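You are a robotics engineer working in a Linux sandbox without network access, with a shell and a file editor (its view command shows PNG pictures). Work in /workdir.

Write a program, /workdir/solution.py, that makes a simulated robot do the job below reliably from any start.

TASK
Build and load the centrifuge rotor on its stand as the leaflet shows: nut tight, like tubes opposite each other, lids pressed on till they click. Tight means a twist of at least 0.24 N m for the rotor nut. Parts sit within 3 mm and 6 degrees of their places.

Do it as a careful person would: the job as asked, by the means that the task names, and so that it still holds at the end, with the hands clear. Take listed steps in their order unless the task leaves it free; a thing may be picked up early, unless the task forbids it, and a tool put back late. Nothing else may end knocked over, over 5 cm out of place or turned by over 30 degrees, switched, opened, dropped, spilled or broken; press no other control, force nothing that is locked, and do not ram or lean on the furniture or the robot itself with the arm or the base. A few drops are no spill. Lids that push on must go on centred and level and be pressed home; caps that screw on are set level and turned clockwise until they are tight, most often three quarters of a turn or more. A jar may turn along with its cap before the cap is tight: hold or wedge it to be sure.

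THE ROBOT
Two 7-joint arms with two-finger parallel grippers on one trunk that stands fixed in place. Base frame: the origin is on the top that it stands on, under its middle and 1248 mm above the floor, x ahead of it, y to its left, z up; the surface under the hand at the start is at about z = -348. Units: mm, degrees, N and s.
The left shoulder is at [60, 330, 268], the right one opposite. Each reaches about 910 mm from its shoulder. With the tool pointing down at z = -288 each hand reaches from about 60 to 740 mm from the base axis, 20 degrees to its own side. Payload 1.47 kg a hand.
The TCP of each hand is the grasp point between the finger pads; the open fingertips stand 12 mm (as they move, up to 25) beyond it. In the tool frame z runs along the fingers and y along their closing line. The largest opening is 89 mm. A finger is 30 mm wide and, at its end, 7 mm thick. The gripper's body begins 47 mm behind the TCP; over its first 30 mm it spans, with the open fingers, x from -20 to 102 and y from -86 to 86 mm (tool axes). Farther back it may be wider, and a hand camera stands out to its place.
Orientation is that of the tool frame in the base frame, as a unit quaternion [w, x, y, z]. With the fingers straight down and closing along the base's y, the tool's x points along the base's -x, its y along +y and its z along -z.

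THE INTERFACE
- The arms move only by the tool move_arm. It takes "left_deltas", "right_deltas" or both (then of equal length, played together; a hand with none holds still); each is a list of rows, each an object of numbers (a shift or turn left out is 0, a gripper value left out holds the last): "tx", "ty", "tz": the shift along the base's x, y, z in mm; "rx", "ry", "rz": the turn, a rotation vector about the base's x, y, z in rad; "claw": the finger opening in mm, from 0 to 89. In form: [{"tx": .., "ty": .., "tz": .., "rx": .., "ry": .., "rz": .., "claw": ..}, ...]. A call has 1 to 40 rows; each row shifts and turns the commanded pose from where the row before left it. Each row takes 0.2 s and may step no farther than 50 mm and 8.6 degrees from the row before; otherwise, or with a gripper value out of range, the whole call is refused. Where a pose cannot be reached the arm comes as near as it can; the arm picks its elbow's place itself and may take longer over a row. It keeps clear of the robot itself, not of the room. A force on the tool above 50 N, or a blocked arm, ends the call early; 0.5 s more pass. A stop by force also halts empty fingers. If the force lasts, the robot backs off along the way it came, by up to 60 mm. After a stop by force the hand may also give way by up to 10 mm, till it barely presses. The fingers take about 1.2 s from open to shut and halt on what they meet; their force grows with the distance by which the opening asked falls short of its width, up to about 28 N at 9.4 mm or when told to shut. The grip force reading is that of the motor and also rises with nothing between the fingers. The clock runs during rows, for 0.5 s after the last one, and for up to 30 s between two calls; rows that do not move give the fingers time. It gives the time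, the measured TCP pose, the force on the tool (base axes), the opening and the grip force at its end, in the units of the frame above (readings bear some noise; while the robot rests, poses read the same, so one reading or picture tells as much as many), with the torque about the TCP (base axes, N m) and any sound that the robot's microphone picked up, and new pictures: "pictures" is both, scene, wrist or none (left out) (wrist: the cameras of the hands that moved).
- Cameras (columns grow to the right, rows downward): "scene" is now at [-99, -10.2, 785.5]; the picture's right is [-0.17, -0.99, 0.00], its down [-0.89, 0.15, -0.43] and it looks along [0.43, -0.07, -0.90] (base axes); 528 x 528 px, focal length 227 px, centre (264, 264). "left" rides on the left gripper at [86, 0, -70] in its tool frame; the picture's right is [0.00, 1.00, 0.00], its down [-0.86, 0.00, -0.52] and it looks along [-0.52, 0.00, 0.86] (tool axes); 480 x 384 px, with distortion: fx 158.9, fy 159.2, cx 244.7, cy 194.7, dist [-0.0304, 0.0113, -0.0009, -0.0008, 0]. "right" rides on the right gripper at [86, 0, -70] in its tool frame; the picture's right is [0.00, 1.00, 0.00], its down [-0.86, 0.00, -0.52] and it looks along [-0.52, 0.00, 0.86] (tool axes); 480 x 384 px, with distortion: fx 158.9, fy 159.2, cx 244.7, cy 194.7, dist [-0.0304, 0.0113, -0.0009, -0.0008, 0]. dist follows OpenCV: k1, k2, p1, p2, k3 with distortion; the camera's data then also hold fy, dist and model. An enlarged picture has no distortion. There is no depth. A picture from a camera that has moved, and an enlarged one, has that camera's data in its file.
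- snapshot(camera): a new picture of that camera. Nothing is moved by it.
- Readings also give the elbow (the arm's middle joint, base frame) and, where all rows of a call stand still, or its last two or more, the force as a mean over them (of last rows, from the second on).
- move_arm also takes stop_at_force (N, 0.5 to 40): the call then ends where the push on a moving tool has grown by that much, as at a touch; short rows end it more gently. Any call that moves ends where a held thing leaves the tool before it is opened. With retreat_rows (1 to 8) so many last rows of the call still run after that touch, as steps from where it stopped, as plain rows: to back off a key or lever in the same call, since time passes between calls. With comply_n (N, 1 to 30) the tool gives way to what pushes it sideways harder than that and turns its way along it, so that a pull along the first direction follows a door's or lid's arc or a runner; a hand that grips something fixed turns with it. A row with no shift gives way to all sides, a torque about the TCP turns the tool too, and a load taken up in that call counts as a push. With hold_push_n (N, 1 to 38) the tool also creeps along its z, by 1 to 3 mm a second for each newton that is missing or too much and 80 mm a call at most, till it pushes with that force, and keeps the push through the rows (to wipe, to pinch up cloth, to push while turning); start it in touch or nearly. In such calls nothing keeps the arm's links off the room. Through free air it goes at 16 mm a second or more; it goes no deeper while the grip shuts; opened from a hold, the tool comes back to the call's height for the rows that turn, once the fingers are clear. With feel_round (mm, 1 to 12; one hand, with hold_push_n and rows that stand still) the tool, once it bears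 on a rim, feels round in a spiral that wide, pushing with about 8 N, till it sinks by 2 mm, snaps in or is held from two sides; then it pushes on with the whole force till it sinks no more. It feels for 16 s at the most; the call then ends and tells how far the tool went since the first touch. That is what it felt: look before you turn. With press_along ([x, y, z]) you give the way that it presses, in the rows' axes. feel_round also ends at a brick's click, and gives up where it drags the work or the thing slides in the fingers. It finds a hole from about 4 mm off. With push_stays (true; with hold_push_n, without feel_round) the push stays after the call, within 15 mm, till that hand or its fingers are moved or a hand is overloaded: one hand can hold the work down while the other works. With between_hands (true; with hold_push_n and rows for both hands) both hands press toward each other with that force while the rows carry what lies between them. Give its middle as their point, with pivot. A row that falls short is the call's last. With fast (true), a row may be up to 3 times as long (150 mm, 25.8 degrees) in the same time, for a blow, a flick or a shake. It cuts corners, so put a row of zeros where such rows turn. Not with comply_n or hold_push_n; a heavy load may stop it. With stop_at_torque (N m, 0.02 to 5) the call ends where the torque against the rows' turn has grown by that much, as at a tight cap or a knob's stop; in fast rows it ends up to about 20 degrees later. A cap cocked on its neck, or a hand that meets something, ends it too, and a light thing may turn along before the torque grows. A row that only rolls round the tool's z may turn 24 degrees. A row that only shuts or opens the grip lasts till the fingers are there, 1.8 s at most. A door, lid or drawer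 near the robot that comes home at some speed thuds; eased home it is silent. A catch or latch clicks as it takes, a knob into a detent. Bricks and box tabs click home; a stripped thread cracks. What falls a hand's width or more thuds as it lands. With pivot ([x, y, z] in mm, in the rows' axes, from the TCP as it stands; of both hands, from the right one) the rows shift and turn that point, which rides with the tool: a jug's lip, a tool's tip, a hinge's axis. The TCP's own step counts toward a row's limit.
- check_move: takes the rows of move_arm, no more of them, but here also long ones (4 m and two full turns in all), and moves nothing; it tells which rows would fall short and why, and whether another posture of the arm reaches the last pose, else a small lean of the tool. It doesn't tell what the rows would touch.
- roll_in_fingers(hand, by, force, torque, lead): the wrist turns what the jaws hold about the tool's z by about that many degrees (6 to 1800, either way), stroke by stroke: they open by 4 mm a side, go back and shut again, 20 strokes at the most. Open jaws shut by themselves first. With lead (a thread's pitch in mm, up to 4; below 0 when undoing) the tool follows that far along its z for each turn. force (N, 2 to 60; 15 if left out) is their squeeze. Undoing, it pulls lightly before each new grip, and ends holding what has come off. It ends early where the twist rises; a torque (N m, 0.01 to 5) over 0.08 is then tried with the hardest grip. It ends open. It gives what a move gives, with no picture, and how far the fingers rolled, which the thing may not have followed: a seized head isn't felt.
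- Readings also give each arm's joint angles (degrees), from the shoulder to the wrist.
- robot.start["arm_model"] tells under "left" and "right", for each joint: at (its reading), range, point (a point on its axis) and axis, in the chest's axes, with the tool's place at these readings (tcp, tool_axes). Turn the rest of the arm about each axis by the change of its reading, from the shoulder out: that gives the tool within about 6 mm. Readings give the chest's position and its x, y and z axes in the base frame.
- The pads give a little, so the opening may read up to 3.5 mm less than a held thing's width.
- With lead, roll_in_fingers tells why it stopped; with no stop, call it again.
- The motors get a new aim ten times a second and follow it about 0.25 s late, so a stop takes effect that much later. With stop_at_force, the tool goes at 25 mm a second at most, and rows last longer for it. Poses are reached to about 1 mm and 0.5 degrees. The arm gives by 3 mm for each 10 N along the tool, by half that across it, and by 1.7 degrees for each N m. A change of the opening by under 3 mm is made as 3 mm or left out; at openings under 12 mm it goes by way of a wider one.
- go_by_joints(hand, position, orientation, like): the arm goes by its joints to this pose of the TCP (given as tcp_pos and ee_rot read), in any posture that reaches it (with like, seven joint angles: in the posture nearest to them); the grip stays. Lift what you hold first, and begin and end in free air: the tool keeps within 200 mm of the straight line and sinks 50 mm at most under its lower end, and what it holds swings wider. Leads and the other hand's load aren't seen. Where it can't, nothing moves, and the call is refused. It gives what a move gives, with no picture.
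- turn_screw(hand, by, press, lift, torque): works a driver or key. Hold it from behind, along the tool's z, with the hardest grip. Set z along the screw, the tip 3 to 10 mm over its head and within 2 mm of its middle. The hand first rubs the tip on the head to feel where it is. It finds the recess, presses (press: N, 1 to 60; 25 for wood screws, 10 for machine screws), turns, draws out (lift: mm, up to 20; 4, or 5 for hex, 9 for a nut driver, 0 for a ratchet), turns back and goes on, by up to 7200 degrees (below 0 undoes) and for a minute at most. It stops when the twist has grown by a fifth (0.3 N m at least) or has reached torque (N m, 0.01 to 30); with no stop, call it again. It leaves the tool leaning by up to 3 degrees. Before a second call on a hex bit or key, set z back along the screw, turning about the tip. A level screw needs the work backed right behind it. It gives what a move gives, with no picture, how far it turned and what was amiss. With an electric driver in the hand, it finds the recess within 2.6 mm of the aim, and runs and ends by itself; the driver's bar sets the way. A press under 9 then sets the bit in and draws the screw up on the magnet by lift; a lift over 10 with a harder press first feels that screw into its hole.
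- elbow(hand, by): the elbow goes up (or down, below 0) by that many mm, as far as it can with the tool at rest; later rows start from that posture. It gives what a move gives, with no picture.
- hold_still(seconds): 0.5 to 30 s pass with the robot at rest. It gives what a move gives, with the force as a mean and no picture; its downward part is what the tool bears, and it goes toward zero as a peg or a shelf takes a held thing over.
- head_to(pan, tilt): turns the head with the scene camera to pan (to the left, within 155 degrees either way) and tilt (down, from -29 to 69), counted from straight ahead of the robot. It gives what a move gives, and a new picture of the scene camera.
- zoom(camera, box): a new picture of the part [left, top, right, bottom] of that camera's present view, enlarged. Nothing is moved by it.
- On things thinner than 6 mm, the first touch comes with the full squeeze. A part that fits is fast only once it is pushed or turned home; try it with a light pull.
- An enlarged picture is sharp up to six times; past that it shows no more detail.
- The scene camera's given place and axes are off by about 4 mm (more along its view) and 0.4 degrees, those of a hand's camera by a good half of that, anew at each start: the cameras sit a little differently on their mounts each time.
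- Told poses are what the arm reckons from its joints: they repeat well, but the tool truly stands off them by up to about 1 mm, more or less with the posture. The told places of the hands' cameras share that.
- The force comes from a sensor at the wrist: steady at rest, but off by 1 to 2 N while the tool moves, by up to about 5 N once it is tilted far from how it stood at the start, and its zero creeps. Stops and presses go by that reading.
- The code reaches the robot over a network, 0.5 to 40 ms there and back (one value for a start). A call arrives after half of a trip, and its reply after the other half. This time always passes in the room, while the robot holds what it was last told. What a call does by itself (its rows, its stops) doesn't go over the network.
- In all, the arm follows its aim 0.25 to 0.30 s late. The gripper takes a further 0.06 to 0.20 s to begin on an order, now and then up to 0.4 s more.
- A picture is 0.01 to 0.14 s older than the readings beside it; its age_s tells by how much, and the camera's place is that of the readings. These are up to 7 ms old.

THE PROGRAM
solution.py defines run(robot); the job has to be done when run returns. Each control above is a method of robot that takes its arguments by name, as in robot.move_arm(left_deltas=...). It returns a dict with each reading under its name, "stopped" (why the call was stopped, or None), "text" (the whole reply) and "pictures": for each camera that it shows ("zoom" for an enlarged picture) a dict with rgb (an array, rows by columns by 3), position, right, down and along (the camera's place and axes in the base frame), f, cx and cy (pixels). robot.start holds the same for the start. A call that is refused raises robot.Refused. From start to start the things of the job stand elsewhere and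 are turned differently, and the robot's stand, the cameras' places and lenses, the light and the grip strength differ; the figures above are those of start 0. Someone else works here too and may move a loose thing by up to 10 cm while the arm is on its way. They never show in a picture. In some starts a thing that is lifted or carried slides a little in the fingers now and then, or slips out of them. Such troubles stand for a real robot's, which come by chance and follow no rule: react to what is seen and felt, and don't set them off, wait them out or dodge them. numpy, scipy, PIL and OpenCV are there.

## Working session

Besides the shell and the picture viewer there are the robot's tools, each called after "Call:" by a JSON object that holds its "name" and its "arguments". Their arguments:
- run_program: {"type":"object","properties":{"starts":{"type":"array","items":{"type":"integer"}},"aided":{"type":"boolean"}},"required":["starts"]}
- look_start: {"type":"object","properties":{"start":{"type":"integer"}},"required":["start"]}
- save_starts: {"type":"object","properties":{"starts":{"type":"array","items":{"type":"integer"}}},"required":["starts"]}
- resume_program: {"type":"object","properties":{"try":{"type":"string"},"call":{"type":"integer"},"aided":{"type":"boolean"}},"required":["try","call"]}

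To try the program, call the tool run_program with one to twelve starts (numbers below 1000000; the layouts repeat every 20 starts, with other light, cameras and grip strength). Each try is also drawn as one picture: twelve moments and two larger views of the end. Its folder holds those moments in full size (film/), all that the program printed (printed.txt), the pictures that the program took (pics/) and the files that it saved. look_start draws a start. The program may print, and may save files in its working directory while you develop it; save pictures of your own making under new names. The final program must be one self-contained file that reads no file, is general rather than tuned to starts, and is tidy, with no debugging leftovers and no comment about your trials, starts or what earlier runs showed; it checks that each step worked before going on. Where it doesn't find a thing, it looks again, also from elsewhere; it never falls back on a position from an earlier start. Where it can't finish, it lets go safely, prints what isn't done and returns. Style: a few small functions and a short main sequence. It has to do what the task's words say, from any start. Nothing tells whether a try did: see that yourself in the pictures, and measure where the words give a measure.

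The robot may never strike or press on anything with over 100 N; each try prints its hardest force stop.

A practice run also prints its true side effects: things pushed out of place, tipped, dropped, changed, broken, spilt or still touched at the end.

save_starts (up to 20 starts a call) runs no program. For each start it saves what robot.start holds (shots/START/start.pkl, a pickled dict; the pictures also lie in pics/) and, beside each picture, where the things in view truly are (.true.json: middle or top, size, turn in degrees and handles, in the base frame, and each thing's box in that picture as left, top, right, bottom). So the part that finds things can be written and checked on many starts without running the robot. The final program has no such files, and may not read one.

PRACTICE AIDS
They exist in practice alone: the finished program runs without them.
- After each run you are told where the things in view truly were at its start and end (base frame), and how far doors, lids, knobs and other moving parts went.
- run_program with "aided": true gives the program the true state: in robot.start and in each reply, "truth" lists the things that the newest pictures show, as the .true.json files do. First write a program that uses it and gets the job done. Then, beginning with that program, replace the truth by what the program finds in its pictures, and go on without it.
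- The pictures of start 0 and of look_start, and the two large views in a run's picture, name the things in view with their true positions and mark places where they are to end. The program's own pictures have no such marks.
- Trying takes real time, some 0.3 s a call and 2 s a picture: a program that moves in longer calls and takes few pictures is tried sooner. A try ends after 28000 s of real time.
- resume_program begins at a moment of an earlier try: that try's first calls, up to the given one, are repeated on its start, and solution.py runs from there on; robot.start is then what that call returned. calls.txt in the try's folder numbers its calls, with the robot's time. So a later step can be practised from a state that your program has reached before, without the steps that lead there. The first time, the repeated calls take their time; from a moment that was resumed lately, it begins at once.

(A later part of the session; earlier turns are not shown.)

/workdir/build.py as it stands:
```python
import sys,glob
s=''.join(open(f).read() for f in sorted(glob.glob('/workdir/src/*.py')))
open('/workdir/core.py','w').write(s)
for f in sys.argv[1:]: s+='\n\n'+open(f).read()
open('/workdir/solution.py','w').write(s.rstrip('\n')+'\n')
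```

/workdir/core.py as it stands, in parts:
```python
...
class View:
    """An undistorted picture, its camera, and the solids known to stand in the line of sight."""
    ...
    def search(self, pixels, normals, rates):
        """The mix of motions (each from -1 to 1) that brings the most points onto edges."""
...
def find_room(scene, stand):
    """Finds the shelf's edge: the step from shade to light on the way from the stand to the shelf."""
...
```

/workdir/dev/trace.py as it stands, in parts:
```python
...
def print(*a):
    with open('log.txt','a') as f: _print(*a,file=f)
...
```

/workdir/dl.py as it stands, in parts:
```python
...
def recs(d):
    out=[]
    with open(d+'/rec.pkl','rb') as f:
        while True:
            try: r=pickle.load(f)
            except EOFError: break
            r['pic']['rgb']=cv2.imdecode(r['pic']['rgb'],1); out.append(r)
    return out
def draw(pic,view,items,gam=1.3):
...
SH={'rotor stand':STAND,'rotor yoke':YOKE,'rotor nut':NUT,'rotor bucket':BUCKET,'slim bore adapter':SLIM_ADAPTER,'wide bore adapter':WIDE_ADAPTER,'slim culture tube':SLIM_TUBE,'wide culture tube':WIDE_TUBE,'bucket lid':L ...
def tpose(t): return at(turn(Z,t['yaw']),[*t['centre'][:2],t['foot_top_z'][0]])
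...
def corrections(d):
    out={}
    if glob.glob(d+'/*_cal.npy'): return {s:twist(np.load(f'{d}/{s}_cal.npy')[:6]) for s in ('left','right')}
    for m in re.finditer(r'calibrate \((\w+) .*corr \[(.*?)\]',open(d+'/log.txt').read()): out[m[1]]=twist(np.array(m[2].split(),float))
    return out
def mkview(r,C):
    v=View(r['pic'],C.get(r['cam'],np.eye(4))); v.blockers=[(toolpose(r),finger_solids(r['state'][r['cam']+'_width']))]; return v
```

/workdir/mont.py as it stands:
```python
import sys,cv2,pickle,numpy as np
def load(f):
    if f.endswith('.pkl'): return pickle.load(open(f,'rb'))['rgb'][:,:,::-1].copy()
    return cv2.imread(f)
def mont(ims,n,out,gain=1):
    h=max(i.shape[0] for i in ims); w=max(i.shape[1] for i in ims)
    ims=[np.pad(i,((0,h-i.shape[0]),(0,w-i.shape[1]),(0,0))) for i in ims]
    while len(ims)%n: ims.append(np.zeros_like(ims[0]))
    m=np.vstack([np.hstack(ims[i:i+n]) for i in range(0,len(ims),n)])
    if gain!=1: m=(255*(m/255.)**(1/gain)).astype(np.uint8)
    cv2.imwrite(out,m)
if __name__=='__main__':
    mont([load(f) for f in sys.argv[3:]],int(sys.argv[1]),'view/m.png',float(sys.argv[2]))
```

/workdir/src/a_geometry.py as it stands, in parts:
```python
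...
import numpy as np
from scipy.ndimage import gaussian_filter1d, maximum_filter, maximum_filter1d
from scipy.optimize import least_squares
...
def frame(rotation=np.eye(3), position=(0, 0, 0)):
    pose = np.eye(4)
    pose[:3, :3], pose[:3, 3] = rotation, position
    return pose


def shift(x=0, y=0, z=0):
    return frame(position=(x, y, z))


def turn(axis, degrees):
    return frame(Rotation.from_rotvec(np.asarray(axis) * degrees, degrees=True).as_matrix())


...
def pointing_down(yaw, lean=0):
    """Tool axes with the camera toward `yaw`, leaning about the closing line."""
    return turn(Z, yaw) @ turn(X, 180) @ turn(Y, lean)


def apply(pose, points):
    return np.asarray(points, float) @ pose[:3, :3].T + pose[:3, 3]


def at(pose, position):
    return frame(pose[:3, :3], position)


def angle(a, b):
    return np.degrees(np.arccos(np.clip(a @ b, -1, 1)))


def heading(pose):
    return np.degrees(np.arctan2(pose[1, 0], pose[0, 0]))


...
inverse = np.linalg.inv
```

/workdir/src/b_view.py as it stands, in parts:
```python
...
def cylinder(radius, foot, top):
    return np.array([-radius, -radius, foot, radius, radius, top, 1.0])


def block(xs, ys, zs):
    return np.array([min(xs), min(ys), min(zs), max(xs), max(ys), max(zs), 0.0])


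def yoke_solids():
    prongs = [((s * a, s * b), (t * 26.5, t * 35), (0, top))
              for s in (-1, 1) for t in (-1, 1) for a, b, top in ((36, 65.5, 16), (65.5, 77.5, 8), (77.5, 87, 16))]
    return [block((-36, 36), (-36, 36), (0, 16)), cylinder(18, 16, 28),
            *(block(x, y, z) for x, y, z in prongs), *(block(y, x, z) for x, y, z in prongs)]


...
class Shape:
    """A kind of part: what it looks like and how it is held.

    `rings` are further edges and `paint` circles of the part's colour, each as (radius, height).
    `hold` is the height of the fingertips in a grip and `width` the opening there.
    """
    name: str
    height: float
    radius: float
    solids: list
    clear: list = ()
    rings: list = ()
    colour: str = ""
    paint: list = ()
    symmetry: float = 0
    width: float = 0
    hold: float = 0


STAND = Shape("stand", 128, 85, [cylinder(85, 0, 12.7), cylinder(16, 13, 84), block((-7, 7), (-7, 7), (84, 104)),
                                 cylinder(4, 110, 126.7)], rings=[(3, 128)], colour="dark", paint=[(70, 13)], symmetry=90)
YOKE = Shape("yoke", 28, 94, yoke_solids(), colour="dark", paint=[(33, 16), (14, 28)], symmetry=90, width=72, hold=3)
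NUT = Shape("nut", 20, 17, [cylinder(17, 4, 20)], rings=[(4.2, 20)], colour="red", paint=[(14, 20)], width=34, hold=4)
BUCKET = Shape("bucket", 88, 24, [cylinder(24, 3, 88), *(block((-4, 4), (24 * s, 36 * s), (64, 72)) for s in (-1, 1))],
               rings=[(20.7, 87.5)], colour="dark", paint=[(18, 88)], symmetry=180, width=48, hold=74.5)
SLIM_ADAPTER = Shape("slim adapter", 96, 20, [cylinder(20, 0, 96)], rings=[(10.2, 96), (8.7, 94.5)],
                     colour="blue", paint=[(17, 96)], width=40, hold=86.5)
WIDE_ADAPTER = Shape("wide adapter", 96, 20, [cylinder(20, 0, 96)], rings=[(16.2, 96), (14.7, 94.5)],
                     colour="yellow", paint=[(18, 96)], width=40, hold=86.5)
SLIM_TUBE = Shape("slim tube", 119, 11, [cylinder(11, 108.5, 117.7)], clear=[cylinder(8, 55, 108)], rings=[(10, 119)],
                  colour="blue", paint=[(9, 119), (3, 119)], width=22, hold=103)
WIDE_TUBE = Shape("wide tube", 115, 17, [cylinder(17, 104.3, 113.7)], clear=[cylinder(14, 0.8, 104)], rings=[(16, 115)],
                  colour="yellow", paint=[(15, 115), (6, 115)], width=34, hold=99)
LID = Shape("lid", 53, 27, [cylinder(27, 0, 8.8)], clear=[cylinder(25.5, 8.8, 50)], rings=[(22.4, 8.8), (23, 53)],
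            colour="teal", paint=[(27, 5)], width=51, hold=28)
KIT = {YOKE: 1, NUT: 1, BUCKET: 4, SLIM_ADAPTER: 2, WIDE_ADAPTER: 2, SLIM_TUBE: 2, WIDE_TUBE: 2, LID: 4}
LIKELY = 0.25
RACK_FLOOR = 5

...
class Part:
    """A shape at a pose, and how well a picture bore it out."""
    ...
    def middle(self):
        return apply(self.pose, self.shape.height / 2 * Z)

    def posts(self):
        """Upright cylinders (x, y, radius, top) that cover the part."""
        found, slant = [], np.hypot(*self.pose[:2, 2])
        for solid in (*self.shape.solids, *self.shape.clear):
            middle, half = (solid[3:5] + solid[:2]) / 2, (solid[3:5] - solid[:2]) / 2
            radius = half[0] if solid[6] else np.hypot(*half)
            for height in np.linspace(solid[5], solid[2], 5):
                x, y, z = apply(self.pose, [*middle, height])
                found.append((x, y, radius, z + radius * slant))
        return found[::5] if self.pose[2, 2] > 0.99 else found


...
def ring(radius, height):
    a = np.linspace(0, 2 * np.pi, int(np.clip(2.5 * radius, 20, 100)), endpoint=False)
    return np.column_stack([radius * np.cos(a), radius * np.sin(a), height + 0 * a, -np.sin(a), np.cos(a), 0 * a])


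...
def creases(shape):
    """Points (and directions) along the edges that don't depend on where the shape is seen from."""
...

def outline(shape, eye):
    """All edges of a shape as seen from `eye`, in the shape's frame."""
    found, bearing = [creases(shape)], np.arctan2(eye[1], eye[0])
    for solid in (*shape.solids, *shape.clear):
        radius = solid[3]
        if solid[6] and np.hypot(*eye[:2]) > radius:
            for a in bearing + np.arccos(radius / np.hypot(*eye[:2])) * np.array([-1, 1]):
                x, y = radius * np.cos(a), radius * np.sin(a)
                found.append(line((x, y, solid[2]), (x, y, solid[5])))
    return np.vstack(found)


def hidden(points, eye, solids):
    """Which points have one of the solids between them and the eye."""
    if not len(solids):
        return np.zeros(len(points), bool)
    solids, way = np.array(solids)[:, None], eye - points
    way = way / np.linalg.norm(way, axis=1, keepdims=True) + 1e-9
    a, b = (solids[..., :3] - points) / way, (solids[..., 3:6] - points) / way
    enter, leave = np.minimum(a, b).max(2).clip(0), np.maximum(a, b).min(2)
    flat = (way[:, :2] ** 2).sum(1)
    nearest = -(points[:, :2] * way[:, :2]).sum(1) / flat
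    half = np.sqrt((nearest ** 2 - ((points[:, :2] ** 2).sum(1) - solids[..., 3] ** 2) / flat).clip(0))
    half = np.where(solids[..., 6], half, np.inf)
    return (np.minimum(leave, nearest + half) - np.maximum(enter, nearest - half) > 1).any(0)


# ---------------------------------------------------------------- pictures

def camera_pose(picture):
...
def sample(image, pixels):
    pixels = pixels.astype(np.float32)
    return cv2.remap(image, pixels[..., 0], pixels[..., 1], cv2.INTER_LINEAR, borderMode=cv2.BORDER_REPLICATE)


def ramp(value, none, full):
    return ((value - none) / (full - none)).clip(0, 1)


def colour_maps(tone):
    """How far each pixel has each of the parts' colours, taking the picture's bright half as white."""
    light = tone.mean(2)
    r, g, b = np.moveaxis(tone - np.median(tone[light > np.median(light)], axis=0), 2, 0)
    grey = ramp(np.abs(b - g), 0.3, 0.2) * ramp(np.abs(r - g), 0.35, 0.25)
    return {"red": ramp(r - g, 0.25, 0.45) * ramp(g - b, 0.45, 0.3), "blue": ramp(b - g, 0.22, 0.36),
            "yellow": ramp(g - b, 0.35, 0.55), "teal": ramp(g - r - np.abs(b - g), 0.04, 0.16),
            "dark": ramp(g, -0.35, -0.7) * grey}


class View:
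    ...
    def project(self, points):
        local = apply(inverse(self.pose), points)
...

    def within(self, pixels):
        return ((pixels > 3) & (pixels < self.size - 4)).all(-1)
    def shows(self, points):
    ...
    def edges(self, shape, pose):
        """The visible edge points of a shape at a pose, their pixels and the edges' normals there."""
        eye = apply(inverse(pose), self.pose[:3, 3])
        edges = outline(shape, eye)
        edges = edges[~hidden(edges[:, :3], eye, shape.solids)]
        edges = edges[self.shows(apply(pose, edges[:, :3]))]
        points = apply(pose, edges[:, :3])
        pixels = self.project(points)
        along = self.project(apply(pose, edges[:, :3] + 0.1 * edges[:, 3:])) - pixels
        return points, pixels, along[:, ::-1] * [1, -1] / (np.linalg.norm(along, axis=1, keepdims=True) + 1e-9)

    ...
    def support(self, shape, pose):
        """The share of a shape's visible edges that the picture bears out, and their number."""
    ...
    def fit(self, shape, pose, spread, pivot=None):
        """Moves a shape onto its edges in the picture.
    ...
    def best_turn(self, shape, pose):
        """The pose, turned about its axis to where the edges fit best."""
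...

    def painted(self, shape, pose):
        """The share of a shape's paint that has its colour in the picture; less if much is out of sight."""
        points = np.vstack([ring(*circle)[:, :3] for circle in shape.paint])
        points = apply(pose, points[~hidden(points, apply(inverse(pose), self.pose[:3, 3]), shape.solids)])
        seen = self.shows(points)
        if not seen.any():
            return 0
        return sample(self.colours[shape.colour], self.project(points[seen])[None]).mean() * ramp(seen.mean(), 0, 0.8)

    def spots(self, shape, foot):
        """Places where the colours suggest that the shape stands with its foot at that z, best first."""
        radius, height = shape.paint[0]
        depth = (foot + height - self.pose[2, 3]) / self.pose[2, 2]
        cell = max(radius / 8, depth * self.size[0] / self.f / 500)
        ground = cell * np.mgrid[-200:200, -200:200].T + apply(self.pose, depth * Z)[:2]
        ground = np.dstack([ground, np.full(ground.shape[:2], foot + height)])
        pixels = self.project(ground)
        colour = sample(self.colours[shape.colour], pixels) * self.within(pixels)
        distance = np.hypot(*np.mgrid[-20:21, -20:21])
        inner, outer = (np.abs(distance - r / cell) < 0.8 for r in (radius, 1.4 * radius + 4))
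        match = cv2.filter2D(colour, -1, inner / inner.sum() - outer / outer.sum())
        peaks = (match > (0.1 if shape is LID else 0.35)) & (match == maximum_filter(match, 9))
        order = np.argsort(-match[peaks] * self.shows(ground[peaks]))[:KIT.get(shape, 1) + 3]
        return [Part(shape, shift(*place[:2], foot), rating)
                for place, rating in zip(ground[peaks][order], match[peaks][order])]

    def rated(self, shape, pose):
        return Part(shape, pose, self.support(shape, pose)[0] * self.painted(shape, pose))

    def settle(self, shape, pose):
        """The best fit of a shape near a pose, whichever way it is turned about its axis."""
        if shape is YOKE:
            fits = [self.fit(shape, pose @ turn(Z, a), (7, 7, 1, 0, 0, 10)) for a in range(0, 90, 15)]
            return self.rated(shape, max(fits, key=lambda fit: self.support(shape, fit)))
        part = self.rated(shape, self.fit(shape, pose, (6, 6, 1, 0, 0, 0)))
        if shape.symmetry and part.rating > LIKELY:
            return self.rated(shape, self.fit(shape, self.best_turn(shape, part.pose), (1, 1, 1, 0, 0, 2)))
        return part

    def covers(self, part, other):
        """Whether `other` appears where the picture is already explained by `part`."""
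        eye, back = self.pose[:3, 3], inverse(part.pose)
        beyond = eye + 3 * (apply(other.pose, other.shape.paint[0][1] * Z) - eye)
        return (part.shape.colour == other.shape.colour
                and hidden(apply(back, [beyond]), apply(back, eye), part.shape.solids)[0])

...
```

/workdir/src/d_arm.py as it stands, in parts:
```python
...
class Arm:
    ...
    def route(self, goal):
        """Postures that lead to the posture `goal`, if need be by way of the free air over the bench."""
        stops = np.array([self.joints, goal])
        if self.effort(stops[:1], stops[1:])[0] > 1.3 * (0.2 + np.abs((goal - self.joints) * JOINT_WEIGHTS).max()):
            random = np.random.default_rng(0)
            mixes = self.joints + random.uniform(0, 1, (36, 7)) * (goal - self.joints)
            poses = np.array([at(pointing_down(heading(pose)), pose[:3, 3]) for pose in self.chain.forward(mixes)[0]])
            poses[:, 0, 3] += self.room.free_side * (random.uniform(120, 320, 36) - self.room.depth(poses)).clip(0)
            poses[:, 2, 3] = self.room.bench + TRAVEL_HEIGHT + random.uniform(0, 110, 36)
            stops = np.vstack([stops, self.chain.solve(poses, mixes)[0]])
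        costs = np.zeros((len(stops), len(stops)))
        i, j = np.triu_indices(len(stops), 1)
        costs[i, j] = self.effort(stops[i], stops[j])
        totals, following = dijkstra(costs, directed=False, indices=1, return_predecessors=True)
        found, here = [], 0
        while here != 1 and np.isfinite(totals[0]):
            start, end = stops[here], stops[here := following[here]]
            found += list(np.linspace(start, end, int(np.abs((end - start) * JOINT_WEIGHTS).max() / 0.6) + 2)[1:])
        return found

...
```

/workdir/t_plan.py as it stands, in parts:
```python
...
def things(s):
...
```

View /workdir/view/m.png

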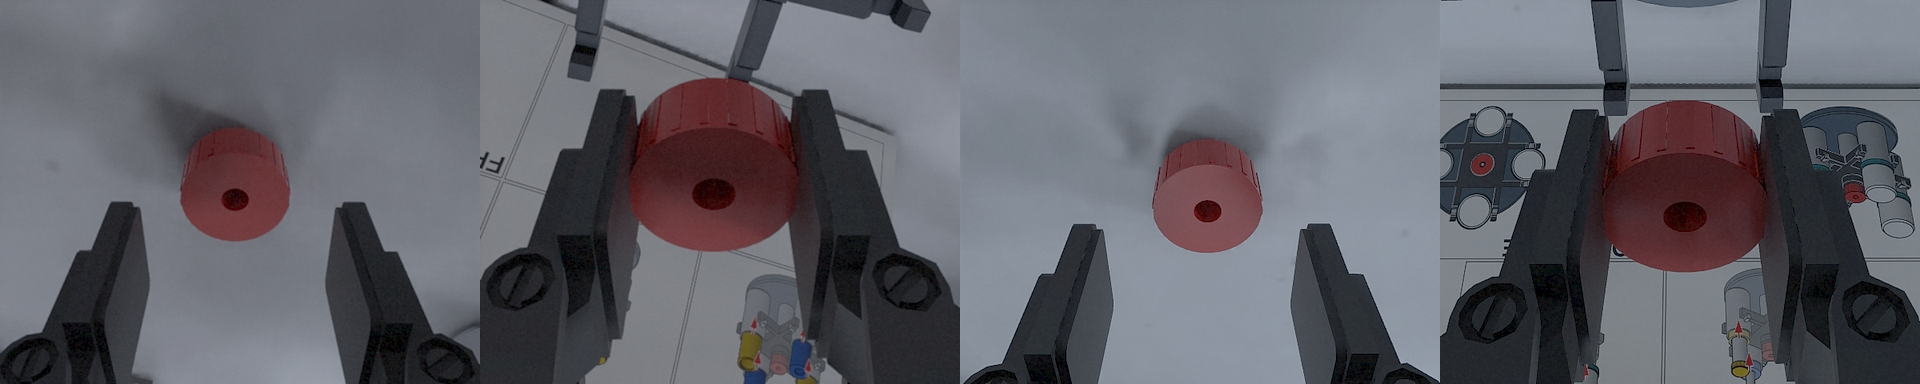

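```bash
cd /workdir && cat > t.py <<'E'
from dl import *
from t_plan import things
out=[]
for n in range(20):
    st=pickle.load(open(f'shots/{n}/start.pkl','rb')); t=[t for t in things(n) if t['name']=='rotor stand'][0]
    out.append(find_room(View(st['pictures']['scene']),tpose(t)).edge)
print(np.array(out))
E
python3 t.py; grep -h "calibrate (right" runs/01[45]_start*/{log,printed}.txt 2>/dev/null | sed 's/.*edge//' | tr '\n' ' '
```

```text
[133. 502. 130. 139. 135. 136. 134. 142. 133. 130. 132. 141. 135. 128. 133. 138. 136. 130. 137. 186.]
 132.5  134.8  131.6  134.5  132.9  135.1  130.7  132.7  134.0  131.9  180.7  133.2  132.8  130.0  122.0  133.0  132.5  134.8  131.6  134.5  132.9  135.1 
```

```bash
cd /workdir && cp -r src src_v1 && python3 - <<'E'
import re
s=open('src/b_view.py').read()
s=s.replace('''    `hold` is the height of the fingertips in a grip and `width` the opening there.
''','''    `hold` is the height of the fingertips in a grip and `width` the opening there. `waist` is the
    height at which it is taken when it has fallen over.
''').replace('''    hold: float = 0

''','''    hold: float = 0
    waist: float = 0

    def resting(self, tilt):
        """Its pose on the plane z = 0, tipped toward x by 0, 90 or 180 degrees, with its middle over the origin."""
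        return shift(z=self.radius if tilt == 90 else self.height / 2) @ turn(Y, tilt) @ shift(z=-self.height / 2)

''')
a=s.index('STAND = Shape('); b=s.index('KIT = {')
s=s[:a]+'''STAND = Shape("stand", 128, 85, [cylinder(85, 0, 12.7), cylinder(16, 13, 84), block((-7, 7), (-7, 7), (84, 104)),
                                 cylinder(4, 110, 126.7)],
              rings=[(3, 128)], colour="dark", paint=[(70, 13)], symmetry=90)
YOKE = Shape("yoke", 28, 94, yoke_solids(), colour="dark", paint=[(33, 16), (14, 28)], symmetry=90, width=72, hold=3)
NUT = Shape("nut", 20, 17, [cylinder(17, 4, 20)], rings=[(4.2, 20)], colour="red", paint=[(14, 20), (17, 12)],
            width=34, hold=4, waist=21)
BUCKET = Shape("bucket", 88, 24, [cylinder(24, 3, 88), *(block((-4, 4), (24 * s, 36 * s), (64, 72)) for s in (-1, 1))],
               rings=[(20.7, 87.5)], colour="dark", paint=[(18, 87.7)], symmetry=180, width=48, hold=74.5, waist=32)
SLIM_ADAPTER = Shape("slim adapter", 96, 20, [cylinder(20, 0, 96)], rings=[(10.2, 96), (8.7, 94.5)], colour="blue",
                     paint=[(17, 96), (20, 70), (20, 20)], width=40, hold=86.5, waist=68)
WIDE_ADAPTER = Shape("wide adapter", 96, 20, [cylinder(20, 0, 96)], rings=[(16.2, 96), (14.7, 94.5)], colour="yellow",
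                     paint=[(18, 96), (20, 70), (20, 20)], width=40, hold=86.5, waist=68)
SLIM_TUBE = Shape("slim tube", 119, 11, [cylinder(11, 108.5, 117.7)], clear=[cylinder(8, 55, 108)], rings=[(10, 119)],
                  colour="blue", paint=[(9, 119), (3, 119), (11, 113)], width=22, hold=103, waist=113)
WIDE_TUBE = Shape("wide tube", 115, 17, [cylinder(17, 104.3, 113.7)], clear=[cylinder(14, 0.8, 104)], rings=[(16, 115)],
                  colour="yellow", paint=[(15, 115), (6, 115), (17, 109)], width=34, hold=99, waist=109)
LID = Shape("lid", 53, 27, [cylinder(27, 0, 8.8)], clear=[cylinder(25.5, 8.8, 50)], rings=[(22.4, 8.8), (23, 53)],
            colour="teal", paint=[(27, 5)], width=51, hold=28, waist=36)
'''+s[b:]
s=s.replace('''    def posts(self):''','''    def tilt(self):
        """0 if it stands upright, 90 if it lies on its side and 180 if it stands on its head."""
        return 90 * round(angle(self.pose[:3, 2], Z) / 90)

    def posts(self):''')
a=s.index('\n    def painted('); b=s.index('    def covers(')
s=s[:a]+'''    def painted(self, shape, pose):
        """The share of a shape's paint that has its colour in the picture; less if much is out of sight."""
        points = apply(pose, paint_facing(shape, apply(inverse(pose), self.pose[:3, 3])))
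        if not len(points):
            return 0.7
        seen = self.shows(points)
        shares = sample(self.colours[shape.colour], self.project(points)[None])[0]
        return (shares * seen).sum() / max(seen.sum(), 0.8 * len(points))

    def ground(self, z, cell):
        """A square grid of points at that z, in the middle of the view, and its spacing."""
        depth = (z - self.pose[2, 3]) / self.pose[2, 2]
        cell = max(cell, depth * self.size[0] / self.f / 500)
        grid = cell * np.mgrid[-200:200, -200:200].T + apply(self.pose, depth * Z)[:2]
        return np.dstack([grid, np.full(grid.shape[:2], z)]), cell

    def spots(self, shape, foot, tilt=0):
        """Places where the colours suggest that the shape stands on that z, best first."""
        (radius, height), rest = shape.paint[0], shift(z=foot) @ shape.resting(tilt)
        ground, cell = self.ground(apply(rest, height * Z)[2], radius / 8)
        pixels = self.project(ground)
        colour = sample(self.colours[shape.colour], pixels) * self.within(pixels)
        distance = np.hypot(*np.mgrid[-20:21, -20:21])
        inner, outer = (np.abs(distance - r / cell) < 0.8 for r in (radius, 1.4 * radius + 4))
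        match = cv2.filter2D(colour, -1, inner / inner.sum() - outer / outer.sum())
        peaks = (match > (0.1 if shape is LID else 0.35)) & (match == maximum_filter(match, 9))
        order = np.argsort(-match[peaks] * self.shows(ground[peaks]))[:KIT.get(shape, 1) + 3]
        return [Part(shape, shift(*place[:2]) @ rest, rating)
                for place, rating in zip(ground[peaks][order], match[peaks][order])]

    def lying_spots(self, shape, bench):
        """Places and headings where edges and colours suggest that the shape lies on its side."""
        ground, cell = self.ground(bench + shape.radius, 1.6)
        pixels = self.project(ground)
        seen = self.shows(ground.reshape(-1, 3)).reshape(ground.shape[:2])
        down, across = np.gradient(sample(self.tone, pixels), axis=(0, 1))
        grain = ((down - 1j * across) ** 2).sum(2)
        grain = seen * grain / (np.abs(grain) + 12 * self.noise ** 2)
        layers = [grain.real, grain.imag, seen * sample(self.colours[shape.colour], pixels)]
        layers = [gaussian_filter(layer, 1) - gaussian_filter(layer, wide) for layer, wide in zip(layers, (4, 4, 25))]
        rests = [turn(Z, yaw) @ shape.resting(90) for yaw in range(0, 360, 10)]
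        matches = np.array([sum(cv2.filter2D(layer.astype(np.float32), -1, kernel)
                                for layer, kernel in zip(layers, stencils(shape, rest, cell))) for rest in rests])
        match = matches.max(0)
        peaks = seen & (match == maximum_filter(match, 11))
        order = np.argsort(-match[peaks])[:6]
        return [Part(shape, shift(*place[:2], bench) @ rests[best], rating)
                for place, best, rating in zip(ground[peaks][order], matches.argmax(0)[peaks][order], match[peaks][order])]

    def rated(self, shape, pose):
        return Part(shape, pose, self.support(shape, pose)[0] * self.painted(shape, pose))

    def settle(self, shape, pose):
        """The best fit of a resting shape near a pose, whichever way it is turned about its axis."""
        if shape is YOKE:
            fits = [self.fit(shape, pose @ turn(Z, a), (7, 7, 1, 0, 0, 10)) for a in range(0, 90, 15)]
            return self.rated(shape, max(fits, key=lambda fit: self.support(shape, fit)))
        lying = Part(shape, pose).tilt() == 90
        pivot = at(turn(Z, bearing(pose[:3, 2])), Part(shape, pose).middle()) if lying else None
        part = self.rated(shape, self.fit(shape, pose, (7, 7, 1, 0, 1.5, 9) if lying else (6, 6, 1, 0, 0, 0), pivot))
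        if shape.symmetry and part.rating > 0.6 * LIKELY:
            return self.rated(shape, self.fit(shape, self.best_turn(shape, part.pose), (1, 1, 1, 0, 0, 2), pivot))
        return part

'''+s[b:]
s=s.replace('''def outline(shape, eye):
    """All edges of a shape as seen from `eye`, in the shape's frame."""
    found, bearing = [creases(shape)], np.arctan2(eye[1], eye[0])
''','''def outline(shape, eye):
    """The edges of a shape that can be seen from `eye`, in the shape's frame."""
    found = [creases(shape)]
''').replace("for a in bearing + np.arccos","for a in np.radians(bearing(eye)) + np.arccos").replace('''(x, y, solid[5])))
    return np.vstack(found)
''','''(x, y, solid[5])))
    edges = np.vstack(found)
    return edges[~hidden(edges[:, :3], eye, shape.solids)]


def paint_facing(shape, eye):
    points = np.vstack([ring(*circle)[:, :3] for circle in shape.paint])
    return points[~hidden(points, eye, shape.solids)]


def stencils(shape, pose, cell):
    """Top views of a shape: its edges (cosine and sine of twice their bearing) and its paint."""
    eye = apply(inverse(pose), 1e4 * Z)
    edges, paint = outline(shape, eye), paint_facing(shape, eye)
    grain = (edges[:, 3:] @ pose[:2, :3].T @ [1, 1j]) ** 2
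    grain *= 3 / np.abs(grain).sum()
    bins = cell * np.arange(-45.5, 46)
    return [np.histogram2d(*apply(pose, points).T[1::-1], (bins, bins), weights=weights)[0]
            for points, weights in ((edges[:, :3], grain.real), (edges[:, :3], grain.imag),
                                    (paint, np.ones(len(paint)) / max(len(paint), 1)))]
''').replace('''        edges = outline(shape, eye)
        edges = edges[~hidden(edges[:, :3], eye, shape.solids)]
''','''        edges = outline(shape, eye)
''')
open('src/b_view.py','w').write(s)
s=open('src/a_geometry.py').read()
s=s.replace("import gaussian_filter1d,","import gaussian_filter, gaussian_filter1d,").replace('''def heading(pose):
    return np.degrees(np.arctan2(pose[1, 0], pose[0, 0]))
''','''def bearing(direction):
    return np.degrees(np.arctan2(direction[1], direction[0]))
''')
open('src/a_geometry.py','w').write(s)
s=open('src/d_arm.py').read()
s=s.replace("pointing_down(heading(pose))","pointing_down(bearing(pose[:3, 1]) + 90)")
open('src/d_arm.py','w').write(s)
E
python3 build.py; cat > t_lie.py <<'E'
from dl import *
import sys,time
ims=[]
for d,ns,shapes in (('runs/015_start15',(298,304,313,319),[BUCKET]),('runs/015_start7',(367,374,382,387),[BUCKET]),('runs/015_start15',(411,417,424,429),[SLIM_ADAPTER,WIDE_TUBE])):
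    R=recs(d); C=corrections(d)
    for r in R:
        if r['n'] in ns:
            v=mkview(r,C); items=[]
            for sh in shapes:
                t0=time.time(); sp=v.lying_spots(sh,-348); t1=time.time(); ps=[v.settle(sh,p.pose) for p in sp]
                T=[t for t in r['truth'] if SH.get(t['name']) is sh and t['tilt']>45]
                print(r['n'],sh.name,'%.1f %.1f'%(t1-t0,time.time()-t1),' '.join('%s%.2f/%.2f/%.2f'%('*%.0f:'%np.linalg.norm(p.middle()-T[0]['centre']) if T and np.linalg.norm(p.middle()-T[0]['centre'])<25 else '',a.rating,v.support(sh,p.pose)[0],p.rating) for a,p in zip(sp,ps)))
                items+=[(sh,max(ps,key=lambda p:p.rating).pose)]
            ims.append(draw(r['pic'],v,items,1.6))
mont(ims,4,'view/m.png')
E
python3 t_lie.py
```

```text
298 bucket 1.0 0.5 0.45/0.40/0.28 0.41/0.29/0.21 *11:0.38/0.21/0.15 0.34/0.21/0.14 0.33/0.20/0.14 0.32/0.27/0.19
304 bucket 1.0 0.3 0.40/0.35/0.24 0.39/0.30/0.21 0.38/0.05/0.00 0.36/0.17/0.12 0.36/0.20/0.00 0.35/0.17/0.12
313 bucket 0.9 0.2 0.50/0.26/0.04 0.41/0.20/0.14 0.37/0.26/0.13 0.35/0.18/0.13 0.35/0.18/0.13 *15:0.34/0.18/0.13
319 bucket 1.0 0.4 0.42/0.27/0.19 0.39/0.25/0.17 0.33/0.19/0.13 *13:0.32/0.19/0.13 0.31/0.18/0.13 0.31/0.20/0.14
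367 bucket 1.0 0.6 0.51/0.35/0.25 0.50/0.35/0.24 0.50/0.26/0.18 0.49/0.36/0.25 0.49/0.29/0.20 0.49/0.34/0.14
374 bucket 1.0 0.7 0.53/0.37/0.26 0.49/0.34/0.24 0.48/0.39/0.27 0.48/0.33/0.23 0.47/0.44/0.31 0.47/0.40/0.28
382 bucket 0.9 0.7 0.54/0.32/0.22 0.54/0.31/0.22 0.51/0.32/0.22 0.50/0.51/0.36 0.50/0.40/0.28 *2:0.49/0.62/0.43
387 bucket 0.9 0.6 0.53/0.36/0.25 0.51/0.28/0.20 0.49/0.34/0.24 0.49/0.34/0.20 0.48/0.38/0.27 0.48/0.26/0.01
411 slim adapter 0.9 0.2 *1:1.22/0.69/0.48 0.85/0.30/0.00 0.84/0.28/0.00 0.77/0.31/0.15 0.72/0.23/0.11 0.69/0.45/0.22
411 wide tube 0.9 0.2 1.30/0.48/0.16 1.28/0.48/0.16 *1:1.26/0.69/0.49 1.19/0.33/0.14 *15:1.01/0.39/0.25 *19:0.91/0.30/0.14
417 slim adapter 1.0 0.1 *2:1.27/0.71/0.49 *19:0.99/0.41/0.36 0.84/0.29/0.00 0.83/0.29/0.00 0.71/0.26/0.13 0.65/0.22/0.11
417 wide tube 0.9 0.2 1.28/0.54/0.16 *2:1.21/0.72/0.48 1.09/0.29/0.12 *16:1.02/0.41/0.28 0.88/0.30/0.11 *18:0.81/0.33/0.22
424 slim adapter 0.9 0.2 *1:1.24/0.69/0.46 0.81/0.30/0.00 0.80/0.31/0.00 0.78/0.33/0.17 0.71/0.30/0.15 0.70/0.27/0.13
424 wide tube 0.9 0.2 0.81/0.46/0.00 *10:0.74/0.38/0.00 0.70/0.28/0.00 0.66/0.26/0.00 0.62/0.26/0.00 0.60/0.43/0.00
429 slim adapter 1.0 0.2 *1:1.30/0.70/0.47 0.80/0.31/0.00 0.79/0.32/0.00 0.72/0.31/0.15 0.68/0.30/0.15 0.68/0.29/0.14
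429 wide tube 0.9 0.2 1.42/0.50/0.16 *1:1.35/0.70/0.53 *1:1.23/0.70/0.52 *14:1.13/0.35/0.22 0.94/0.31/0.11 0.71/0.40/0.00
```

```bash
cd /workdir && cat > t.py <<'E'
from dl import *
ims=[]
for d,ns in (('runs/015_start15',(298,304,313,319)),('runs/015_start7',(367,374,382,387))):
    R=recs(d); C=corrections(d)
    for r in R:
        if r['n'] in ns:
            v=mkview(r,C); T=[t for t in r['truth'] if t['name']=='rotor bucket' and t['tilt']>45][0]
            c=v.project(np.array(T['centre'])); im=cv2.getRectSubPix(r['pic']['rgb'],(150,120),tuple(c)).astype(float)
            lo,hi=np.percentile(im,(3,99.5)); print(lo,hi,v.noise); ims.append(cv2.resize(((im-lo)/(hi-lo)*255).clip(0,255).astype(np.uint8)[:,:,::-1],(480,384),interpolation=cv2.INTER_CUBIC))
mont(ims,4,'view/m.png')
E
python3 t.py
```

```text
58.0 115.0 1.264854
56.0 111.0 1.2562375
53.0 109.0 1.2587789
56.0 117.0 1.2236148
44.0 121.0 0.9395012
45.0 111.0 1.0298826
49.0 138.0 1.0765332
51.0 133.0 0.9828907
```

View /workdir/view/m.png

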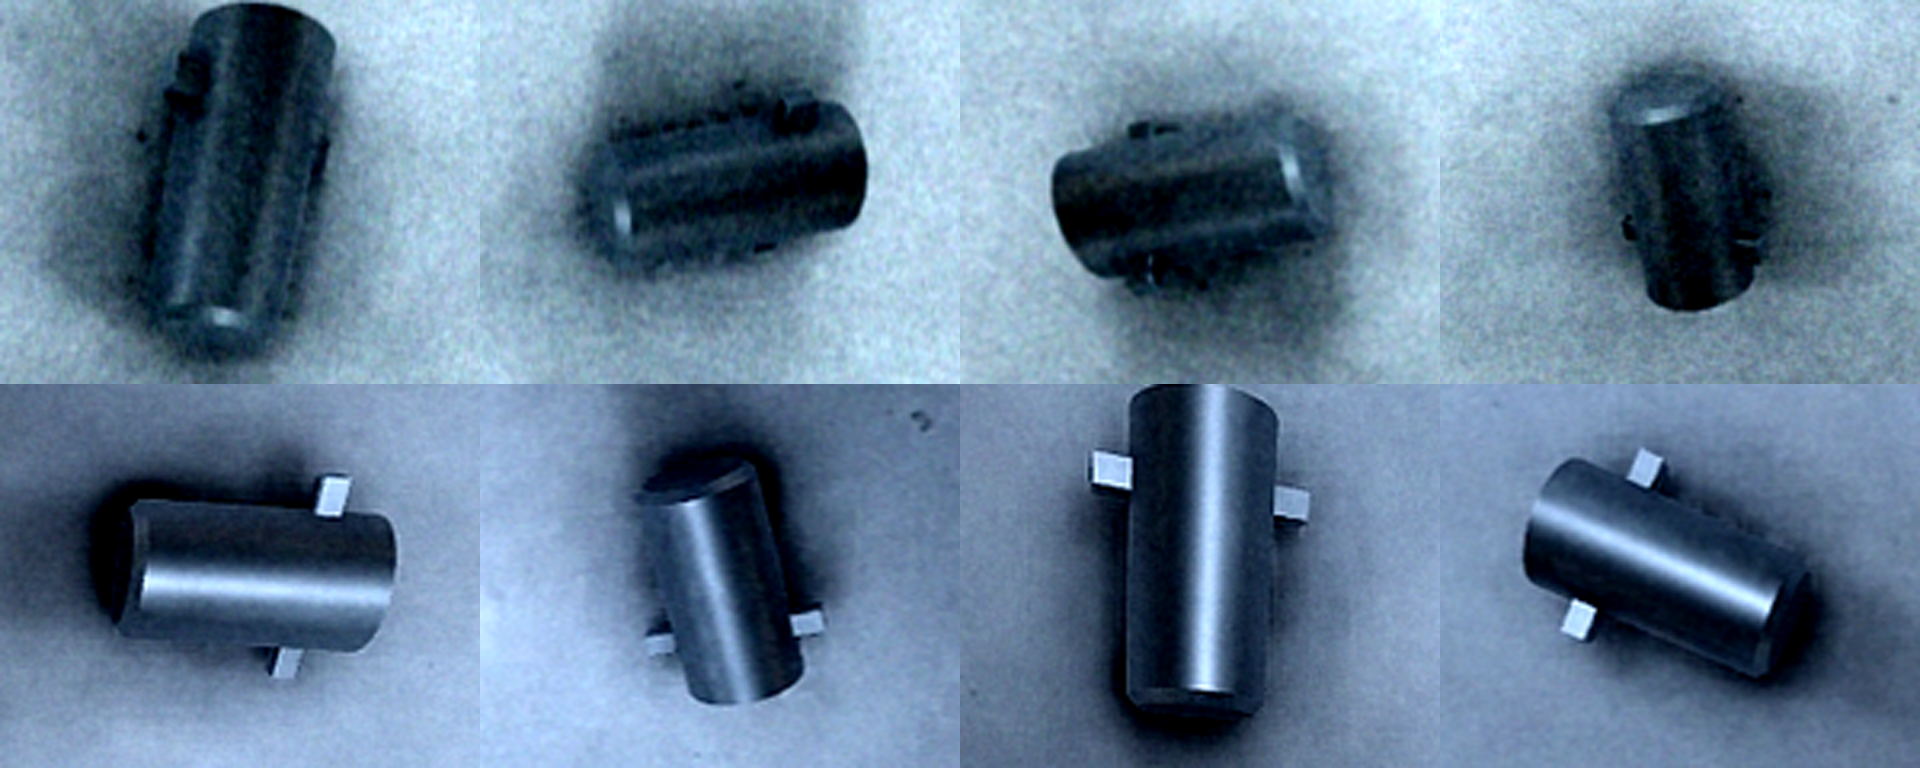

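```bash
cd /workdir && python3 - <<'E'
s=open('src/b_view.py').read()
a=s.index('def stencils('); b=s.index('def hidden(')
s=s[:a]+'''def stencils(shape, pose, cell):
    """Top views of a shape: its edges (cosine and sine of twice their bearing) and its opaque body."""
    edges = outline(shape, apply(inverse(pose), 1e4 * Z))
    grain = (edges[:, 3:] @ pose[:2, :3].T @ [1, 1j]) ** 2
    reach = int((shape.height / 2 + 28) / cell)
    pixels = (apply(pose, edges[:, :3])[:, :2] / cell + reach + 0.5).astype(np.int32)
    found = np.zeros((3, 2 * reach + 1, 2 * reach + 1), np.float32)
    for stencil, weights in zip(found, (grain.real, grain.imag)):
        np.add.at(stencil, tuple(pixels.T[::-1]), weights / np.abs(grain).sum())
    foot, top = shape.solids[0][[2, 5]]
    cv2.fillConvexPoly(found[2], cv2.convexHull(pixels[np.abs(edges[:, 2] - (foot + top) / 2) < (top - foot + 1) / 2]), 1)
    return found[0], found[1], gaussian_filter(found[2], 2)


'''+s[b:]
s=s.replace('''"dark": ramp(g, -0.35, -0.7) * grey}''','''"dark": ramp(g, -0.35, -0.7) * grey, "shade": ramp(g, 0.1, -0.7) * grey}''')
a=s.index('        layers = [grain.real'); b=s.index('        match = matches.max(0)')
s=s[:a]+'''        grain = gaussian_filter(grain, 1) - gaussian_filter(grain, 4)
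        colour = sample(self.colours["shade" if shape is BUCKET else shape.colour], pixels)
        colour = np.where(seen, colour, np.median(colour[seen])) + 0.04 * (np.indices(seen.shape).sum(0) % 2)
        rests, matches = [turn(Z, yaw) @ shape.resting(90) for yaw in range(0, 360, 10)], []
        for cosine, sine, body in (stencils(shape, rest, cell) for rest in rests):
            patch = cv2.matchTemplate(np.pad(colour, len(body) // 2, "edge").astype(np.float32), body, cv2.TM_CCOEFF_NORMED)
            matches.append(patch * (0.3 + cv2.filter2D(grain.real, -1, cosine) + cv2.filter2D(grain.imag, -1, sine)))
        matches = np.array(matches)
'''+s[b:]
open('src/b_view.py','w').write(s)
E
python3 build.py; python3 t_lie.py
```

```text
298 bucket 0.9 0.3 *11:0.29/0.13/0.09 *6:0.28/0.19/0.14 0.25/0.40/0.28 0.20/0.09/0.07 0.20/0.01/0.01 0.19/0.13/0.09
304 bucket 0.8 0.5 *4:0.31/0.26/0.18 *13:0.30/0.16/0.03 0.26/0.34/0.24 0.26/0.30/0.21 0.24/0.17/0.12 0.21/0.05/0.04
313 bucket 0.8 0.2 *12:0.31/0.17/0.12 0.31/0.26/0.04 *16:0.28/0.16/0.11 0.24/0.16/0.11 0.17/0.00/0.00 0.17/0.03/0.02
319 bucket 0.8 0.3 *19:0.33/0.15/0.11 *4:0.32/0.29/0.00 0.30/0.27/0.19 0.22/0.02/0.00 0.22/0.06/0.04 0.21/0.04/0.02
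367 bucket 0.8 0.6 0.29/0.44/0.31 0.28/0.37/0.26 0.26/0.42/0.30 *15:0.24/0.29/0.20 0.23/0.13/0.09 0.20/0.19/0.00
374 bucket 0.8 0.7 0.28/0.36/0.25 *19:0.26/0.26/0.18 0.25/0.33/0.23 0.25/0.32/0.22 *1:0.24/0.57/0.40 0.22/0.28/0.00
382 bucket 0.8 0.7 0.27/0.38/0.27 0.25/0.32/0.22 *2:0.25/0.61/0.43 *10:0.24/0.40/0.28 0.23/0.31/0.22 0.21/0.44/0.31
387 bucket 0.8 0.6 0.25/0.53/0.37 0.25/0.34/0.24 *2:0.25/0.49/0.34 *17:0.24/0.26/0.18 0.22/0.15/0.11 0.19/0.28/0.20
411 slim adapter 0.8 0.1 *1:0.48/0.69/0.48 0.13/0.31/0.15 0.00/0.27/0.00 0.00/0.31/0.00 0.00/0.41/0.00 0.00/0.34/0.00
411 wide tube 0.9 0.2 *1:0.45/0.69/0.49 0.43/0.42/0.13 0.42/0.48/0.15 *15:0.40/0.39/0.26 *19:0.36/0.30/0.14 0.18/0.38/0.10
417 slim adapter 0.8 0.1 *2:0.49/0.71/0.49 0.13/0.26/0.13 0.00/0.14/0.00 0.00/0.16/0.00 0.00/0.21/0.00 0.00/0.11/0.00
417 wide tube 0.8 0.4 *2:0.46/0.72/0.48 0.42/0.55/0.17 *16:0.41/0.41/0.28 0.15/0.31/0.06 0.00/0.21/0.00 0.00/0.23/0.00
424 slim adapter 0.8 0.1 *1:0.49/0.69/0.46 0.13/0.33/0.17 0.12/0.30/0.14 0.00/0.28/0.00 0.00/0.46/0.00 0.00/0.24/0.00
424 wide tube 0.7 0.1 0.00/0.31/0.00 0.00/0.21/0.00 0.00/0.14/0.00 0.00/0.19/0.00 0.00/0.24/0.00 0.00/0.14/0.00
429 slim adapter 0.7 0.1 *1:0.51/0.70/0.47 0.13/0.31/0.14 0.00/0.22/0.00 0.00/0.31/0.00 0.00/0.67/0.00 0.00/0.13/0.00
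429 wide tube 0.9 0.3 *1:0.47/0.70/0.53 0.47/0.43/0.14 *14:0.44/0.35/0.22 0.16/0.27/0.07 0.15/0.36/0.10 0.15/0.31/0.08
```

```bash
cd /workdir && cat runs/015_start12/printed.txt | head; grep -h "heard" runs/015_start*/log.txt | sed 's/^#[0-9]* *//' | cut -c1-60 | sort | uniq -c; python3 - <<'E'
import re,glob,numpy as np,collections
D=collections.defaultdict(list)
for f in glob.glob('runs/015_start*/log.txt')+glob.glob('runs/014_start*/printed.txt'):
    for l in open(f):
        m=re.search(r'look_at_built \( \w+ \[(.*?)\] \((.*?)\)\) -> <.*?\[(.*?)\] r(.*?)> nominal \[(.*?)\]',l)
        if m: D[m[1],m[2]].append(np.r_[float(m[4]),(np.array(m[3].split(),float)-np.array(m[5].split(),float))[:3]])
        m=re.search(r'lower \(\w+ \[(.*?)\].*-> (\S+)',l)
        if m: D[m[1],'lower'].append([float(m[2])])
np.set_printoptions(precision=2,suppress=True)
for k in sorted(D): v=np.array(D[k]); print(k,len(v),'min',v.min(0),'med',np.median(v,0),'max',v.max(0))
E
```

```text
calls 726 real 1346 cpu 68
      3 go_by_joints: heard: thud | stopped (right hand): the held t
     18 move_arm: heard: snap
('bucket', '4 4 0.70') 82 min [ 0.31 -2.4  -2.86 -0.44] med [ 0.58  0.02 -0.   -0.04] max [0.74 2.05 2.06 0.64]
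('bucket', '4 4 6') 52 min [ 0.48 -5.25 -4.34 -2.7 ] med [ 0.63  0.14 -0.13 -0.54] max [0.7  1.54 1.44 0.29]
('bucket', 'lower') 60 min [-1.24] med [0.72] max [8.99]
('lid', '4 4 6') 17 min [ 0.38 -4.52 -5.14 -1.88] med [ 0.5   0.07 -1.1   0.16] max [0.58 3.66 0.46 0.82]
('lid', 'lower') 39 min [-3.56] med [-0.82] max [48.31]
('nut', '4 4 6') 13 min [ 0.57 -3.16 -3.66  0.02] med [ 0.82  0.29 -0.2   0.44] max [0.85 0.69 0.41 0.77]
('nut', 'lower') 14 min [-0.23] med [0.05] max [4.04]
('slim adapter', '4 4 0.70') 18 min [ 0.68 -0.82 -0.7  -0.27] med [ 0.81  0.21 -0.04 -0.13] max [0.9  1.09 1.73 0.14]
('slim adapter', '4 4 6') 23 min [ 0.51 -5.47 -3.95 -0.6 ] med [ 0.71 -0.09  0.05  0.13] max [0.86 1.6  1.81 0.37]
('slim adapter', 'lower') 23 min [-0.58] med [0.39] max [1.26]
('slim tube', '4 4 6') 18 min [ 0.48 -5.55 -3.07 -1.  ] med [ 0.58 -0.02 -0.29  0.1 ] max [0.7  1.79 1.43 0.64]
('slim tube', 'lower') 18 min [-1.66] med [0.01] max [0.58]
('stand', '4 4 0.70') 32 min [ 0.57 -3.16 -3.6  -0.19] med [ 0.71  0.19 -0.08  0.08] max [0.83 0.66 0.56 0.25]
('wide adapter', '4 4 0.70') 15 min [ 0.7  -0.75 -1.07 -0.29] med [ 0.8   0.12 -0.11 -0.14] max [0.88 0.4  0.79 0.07]
('wide adapter', '4 4 6') 20 min [ 0.52 -2.44 -1.82 -0.51] med [ 0.7   0.04 -0.03 -0.03] max [0.83 1.64 1.3  0.38]
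('wide adapter', 'lower') 20 min [-1.74] med [0.01] max [0.96]
('wide tube', '4 4 6') 15 min [ 0.49 -2.77 -3.4  -1.18] med [ 0.56  0.14 -0.08 -0.59] max [0.68 3.12 1.59 0.12]
('wide tube', 'lower') 15 min [-0.87] med [-0.35] max [0.08]
('yoke', '4 4 0.70') 60 min [ 0.43 -3.36 -4.06 -0.99] med [ 0.57  0.09 -0.05 -0.59] max [ 0.65  1.35  1.21 -0.09]
('yoke', '4 4 6') 16 min [ 0.5  -0.45 -0.68 -0.74] med [ 0.59 -0.04 -0.01 -0.5 ] max [ 0.65  0.11  0.46 -0.07]
('yoke', 'lower') 18 min [-0.83] med [-0.5] max [18.57]
```

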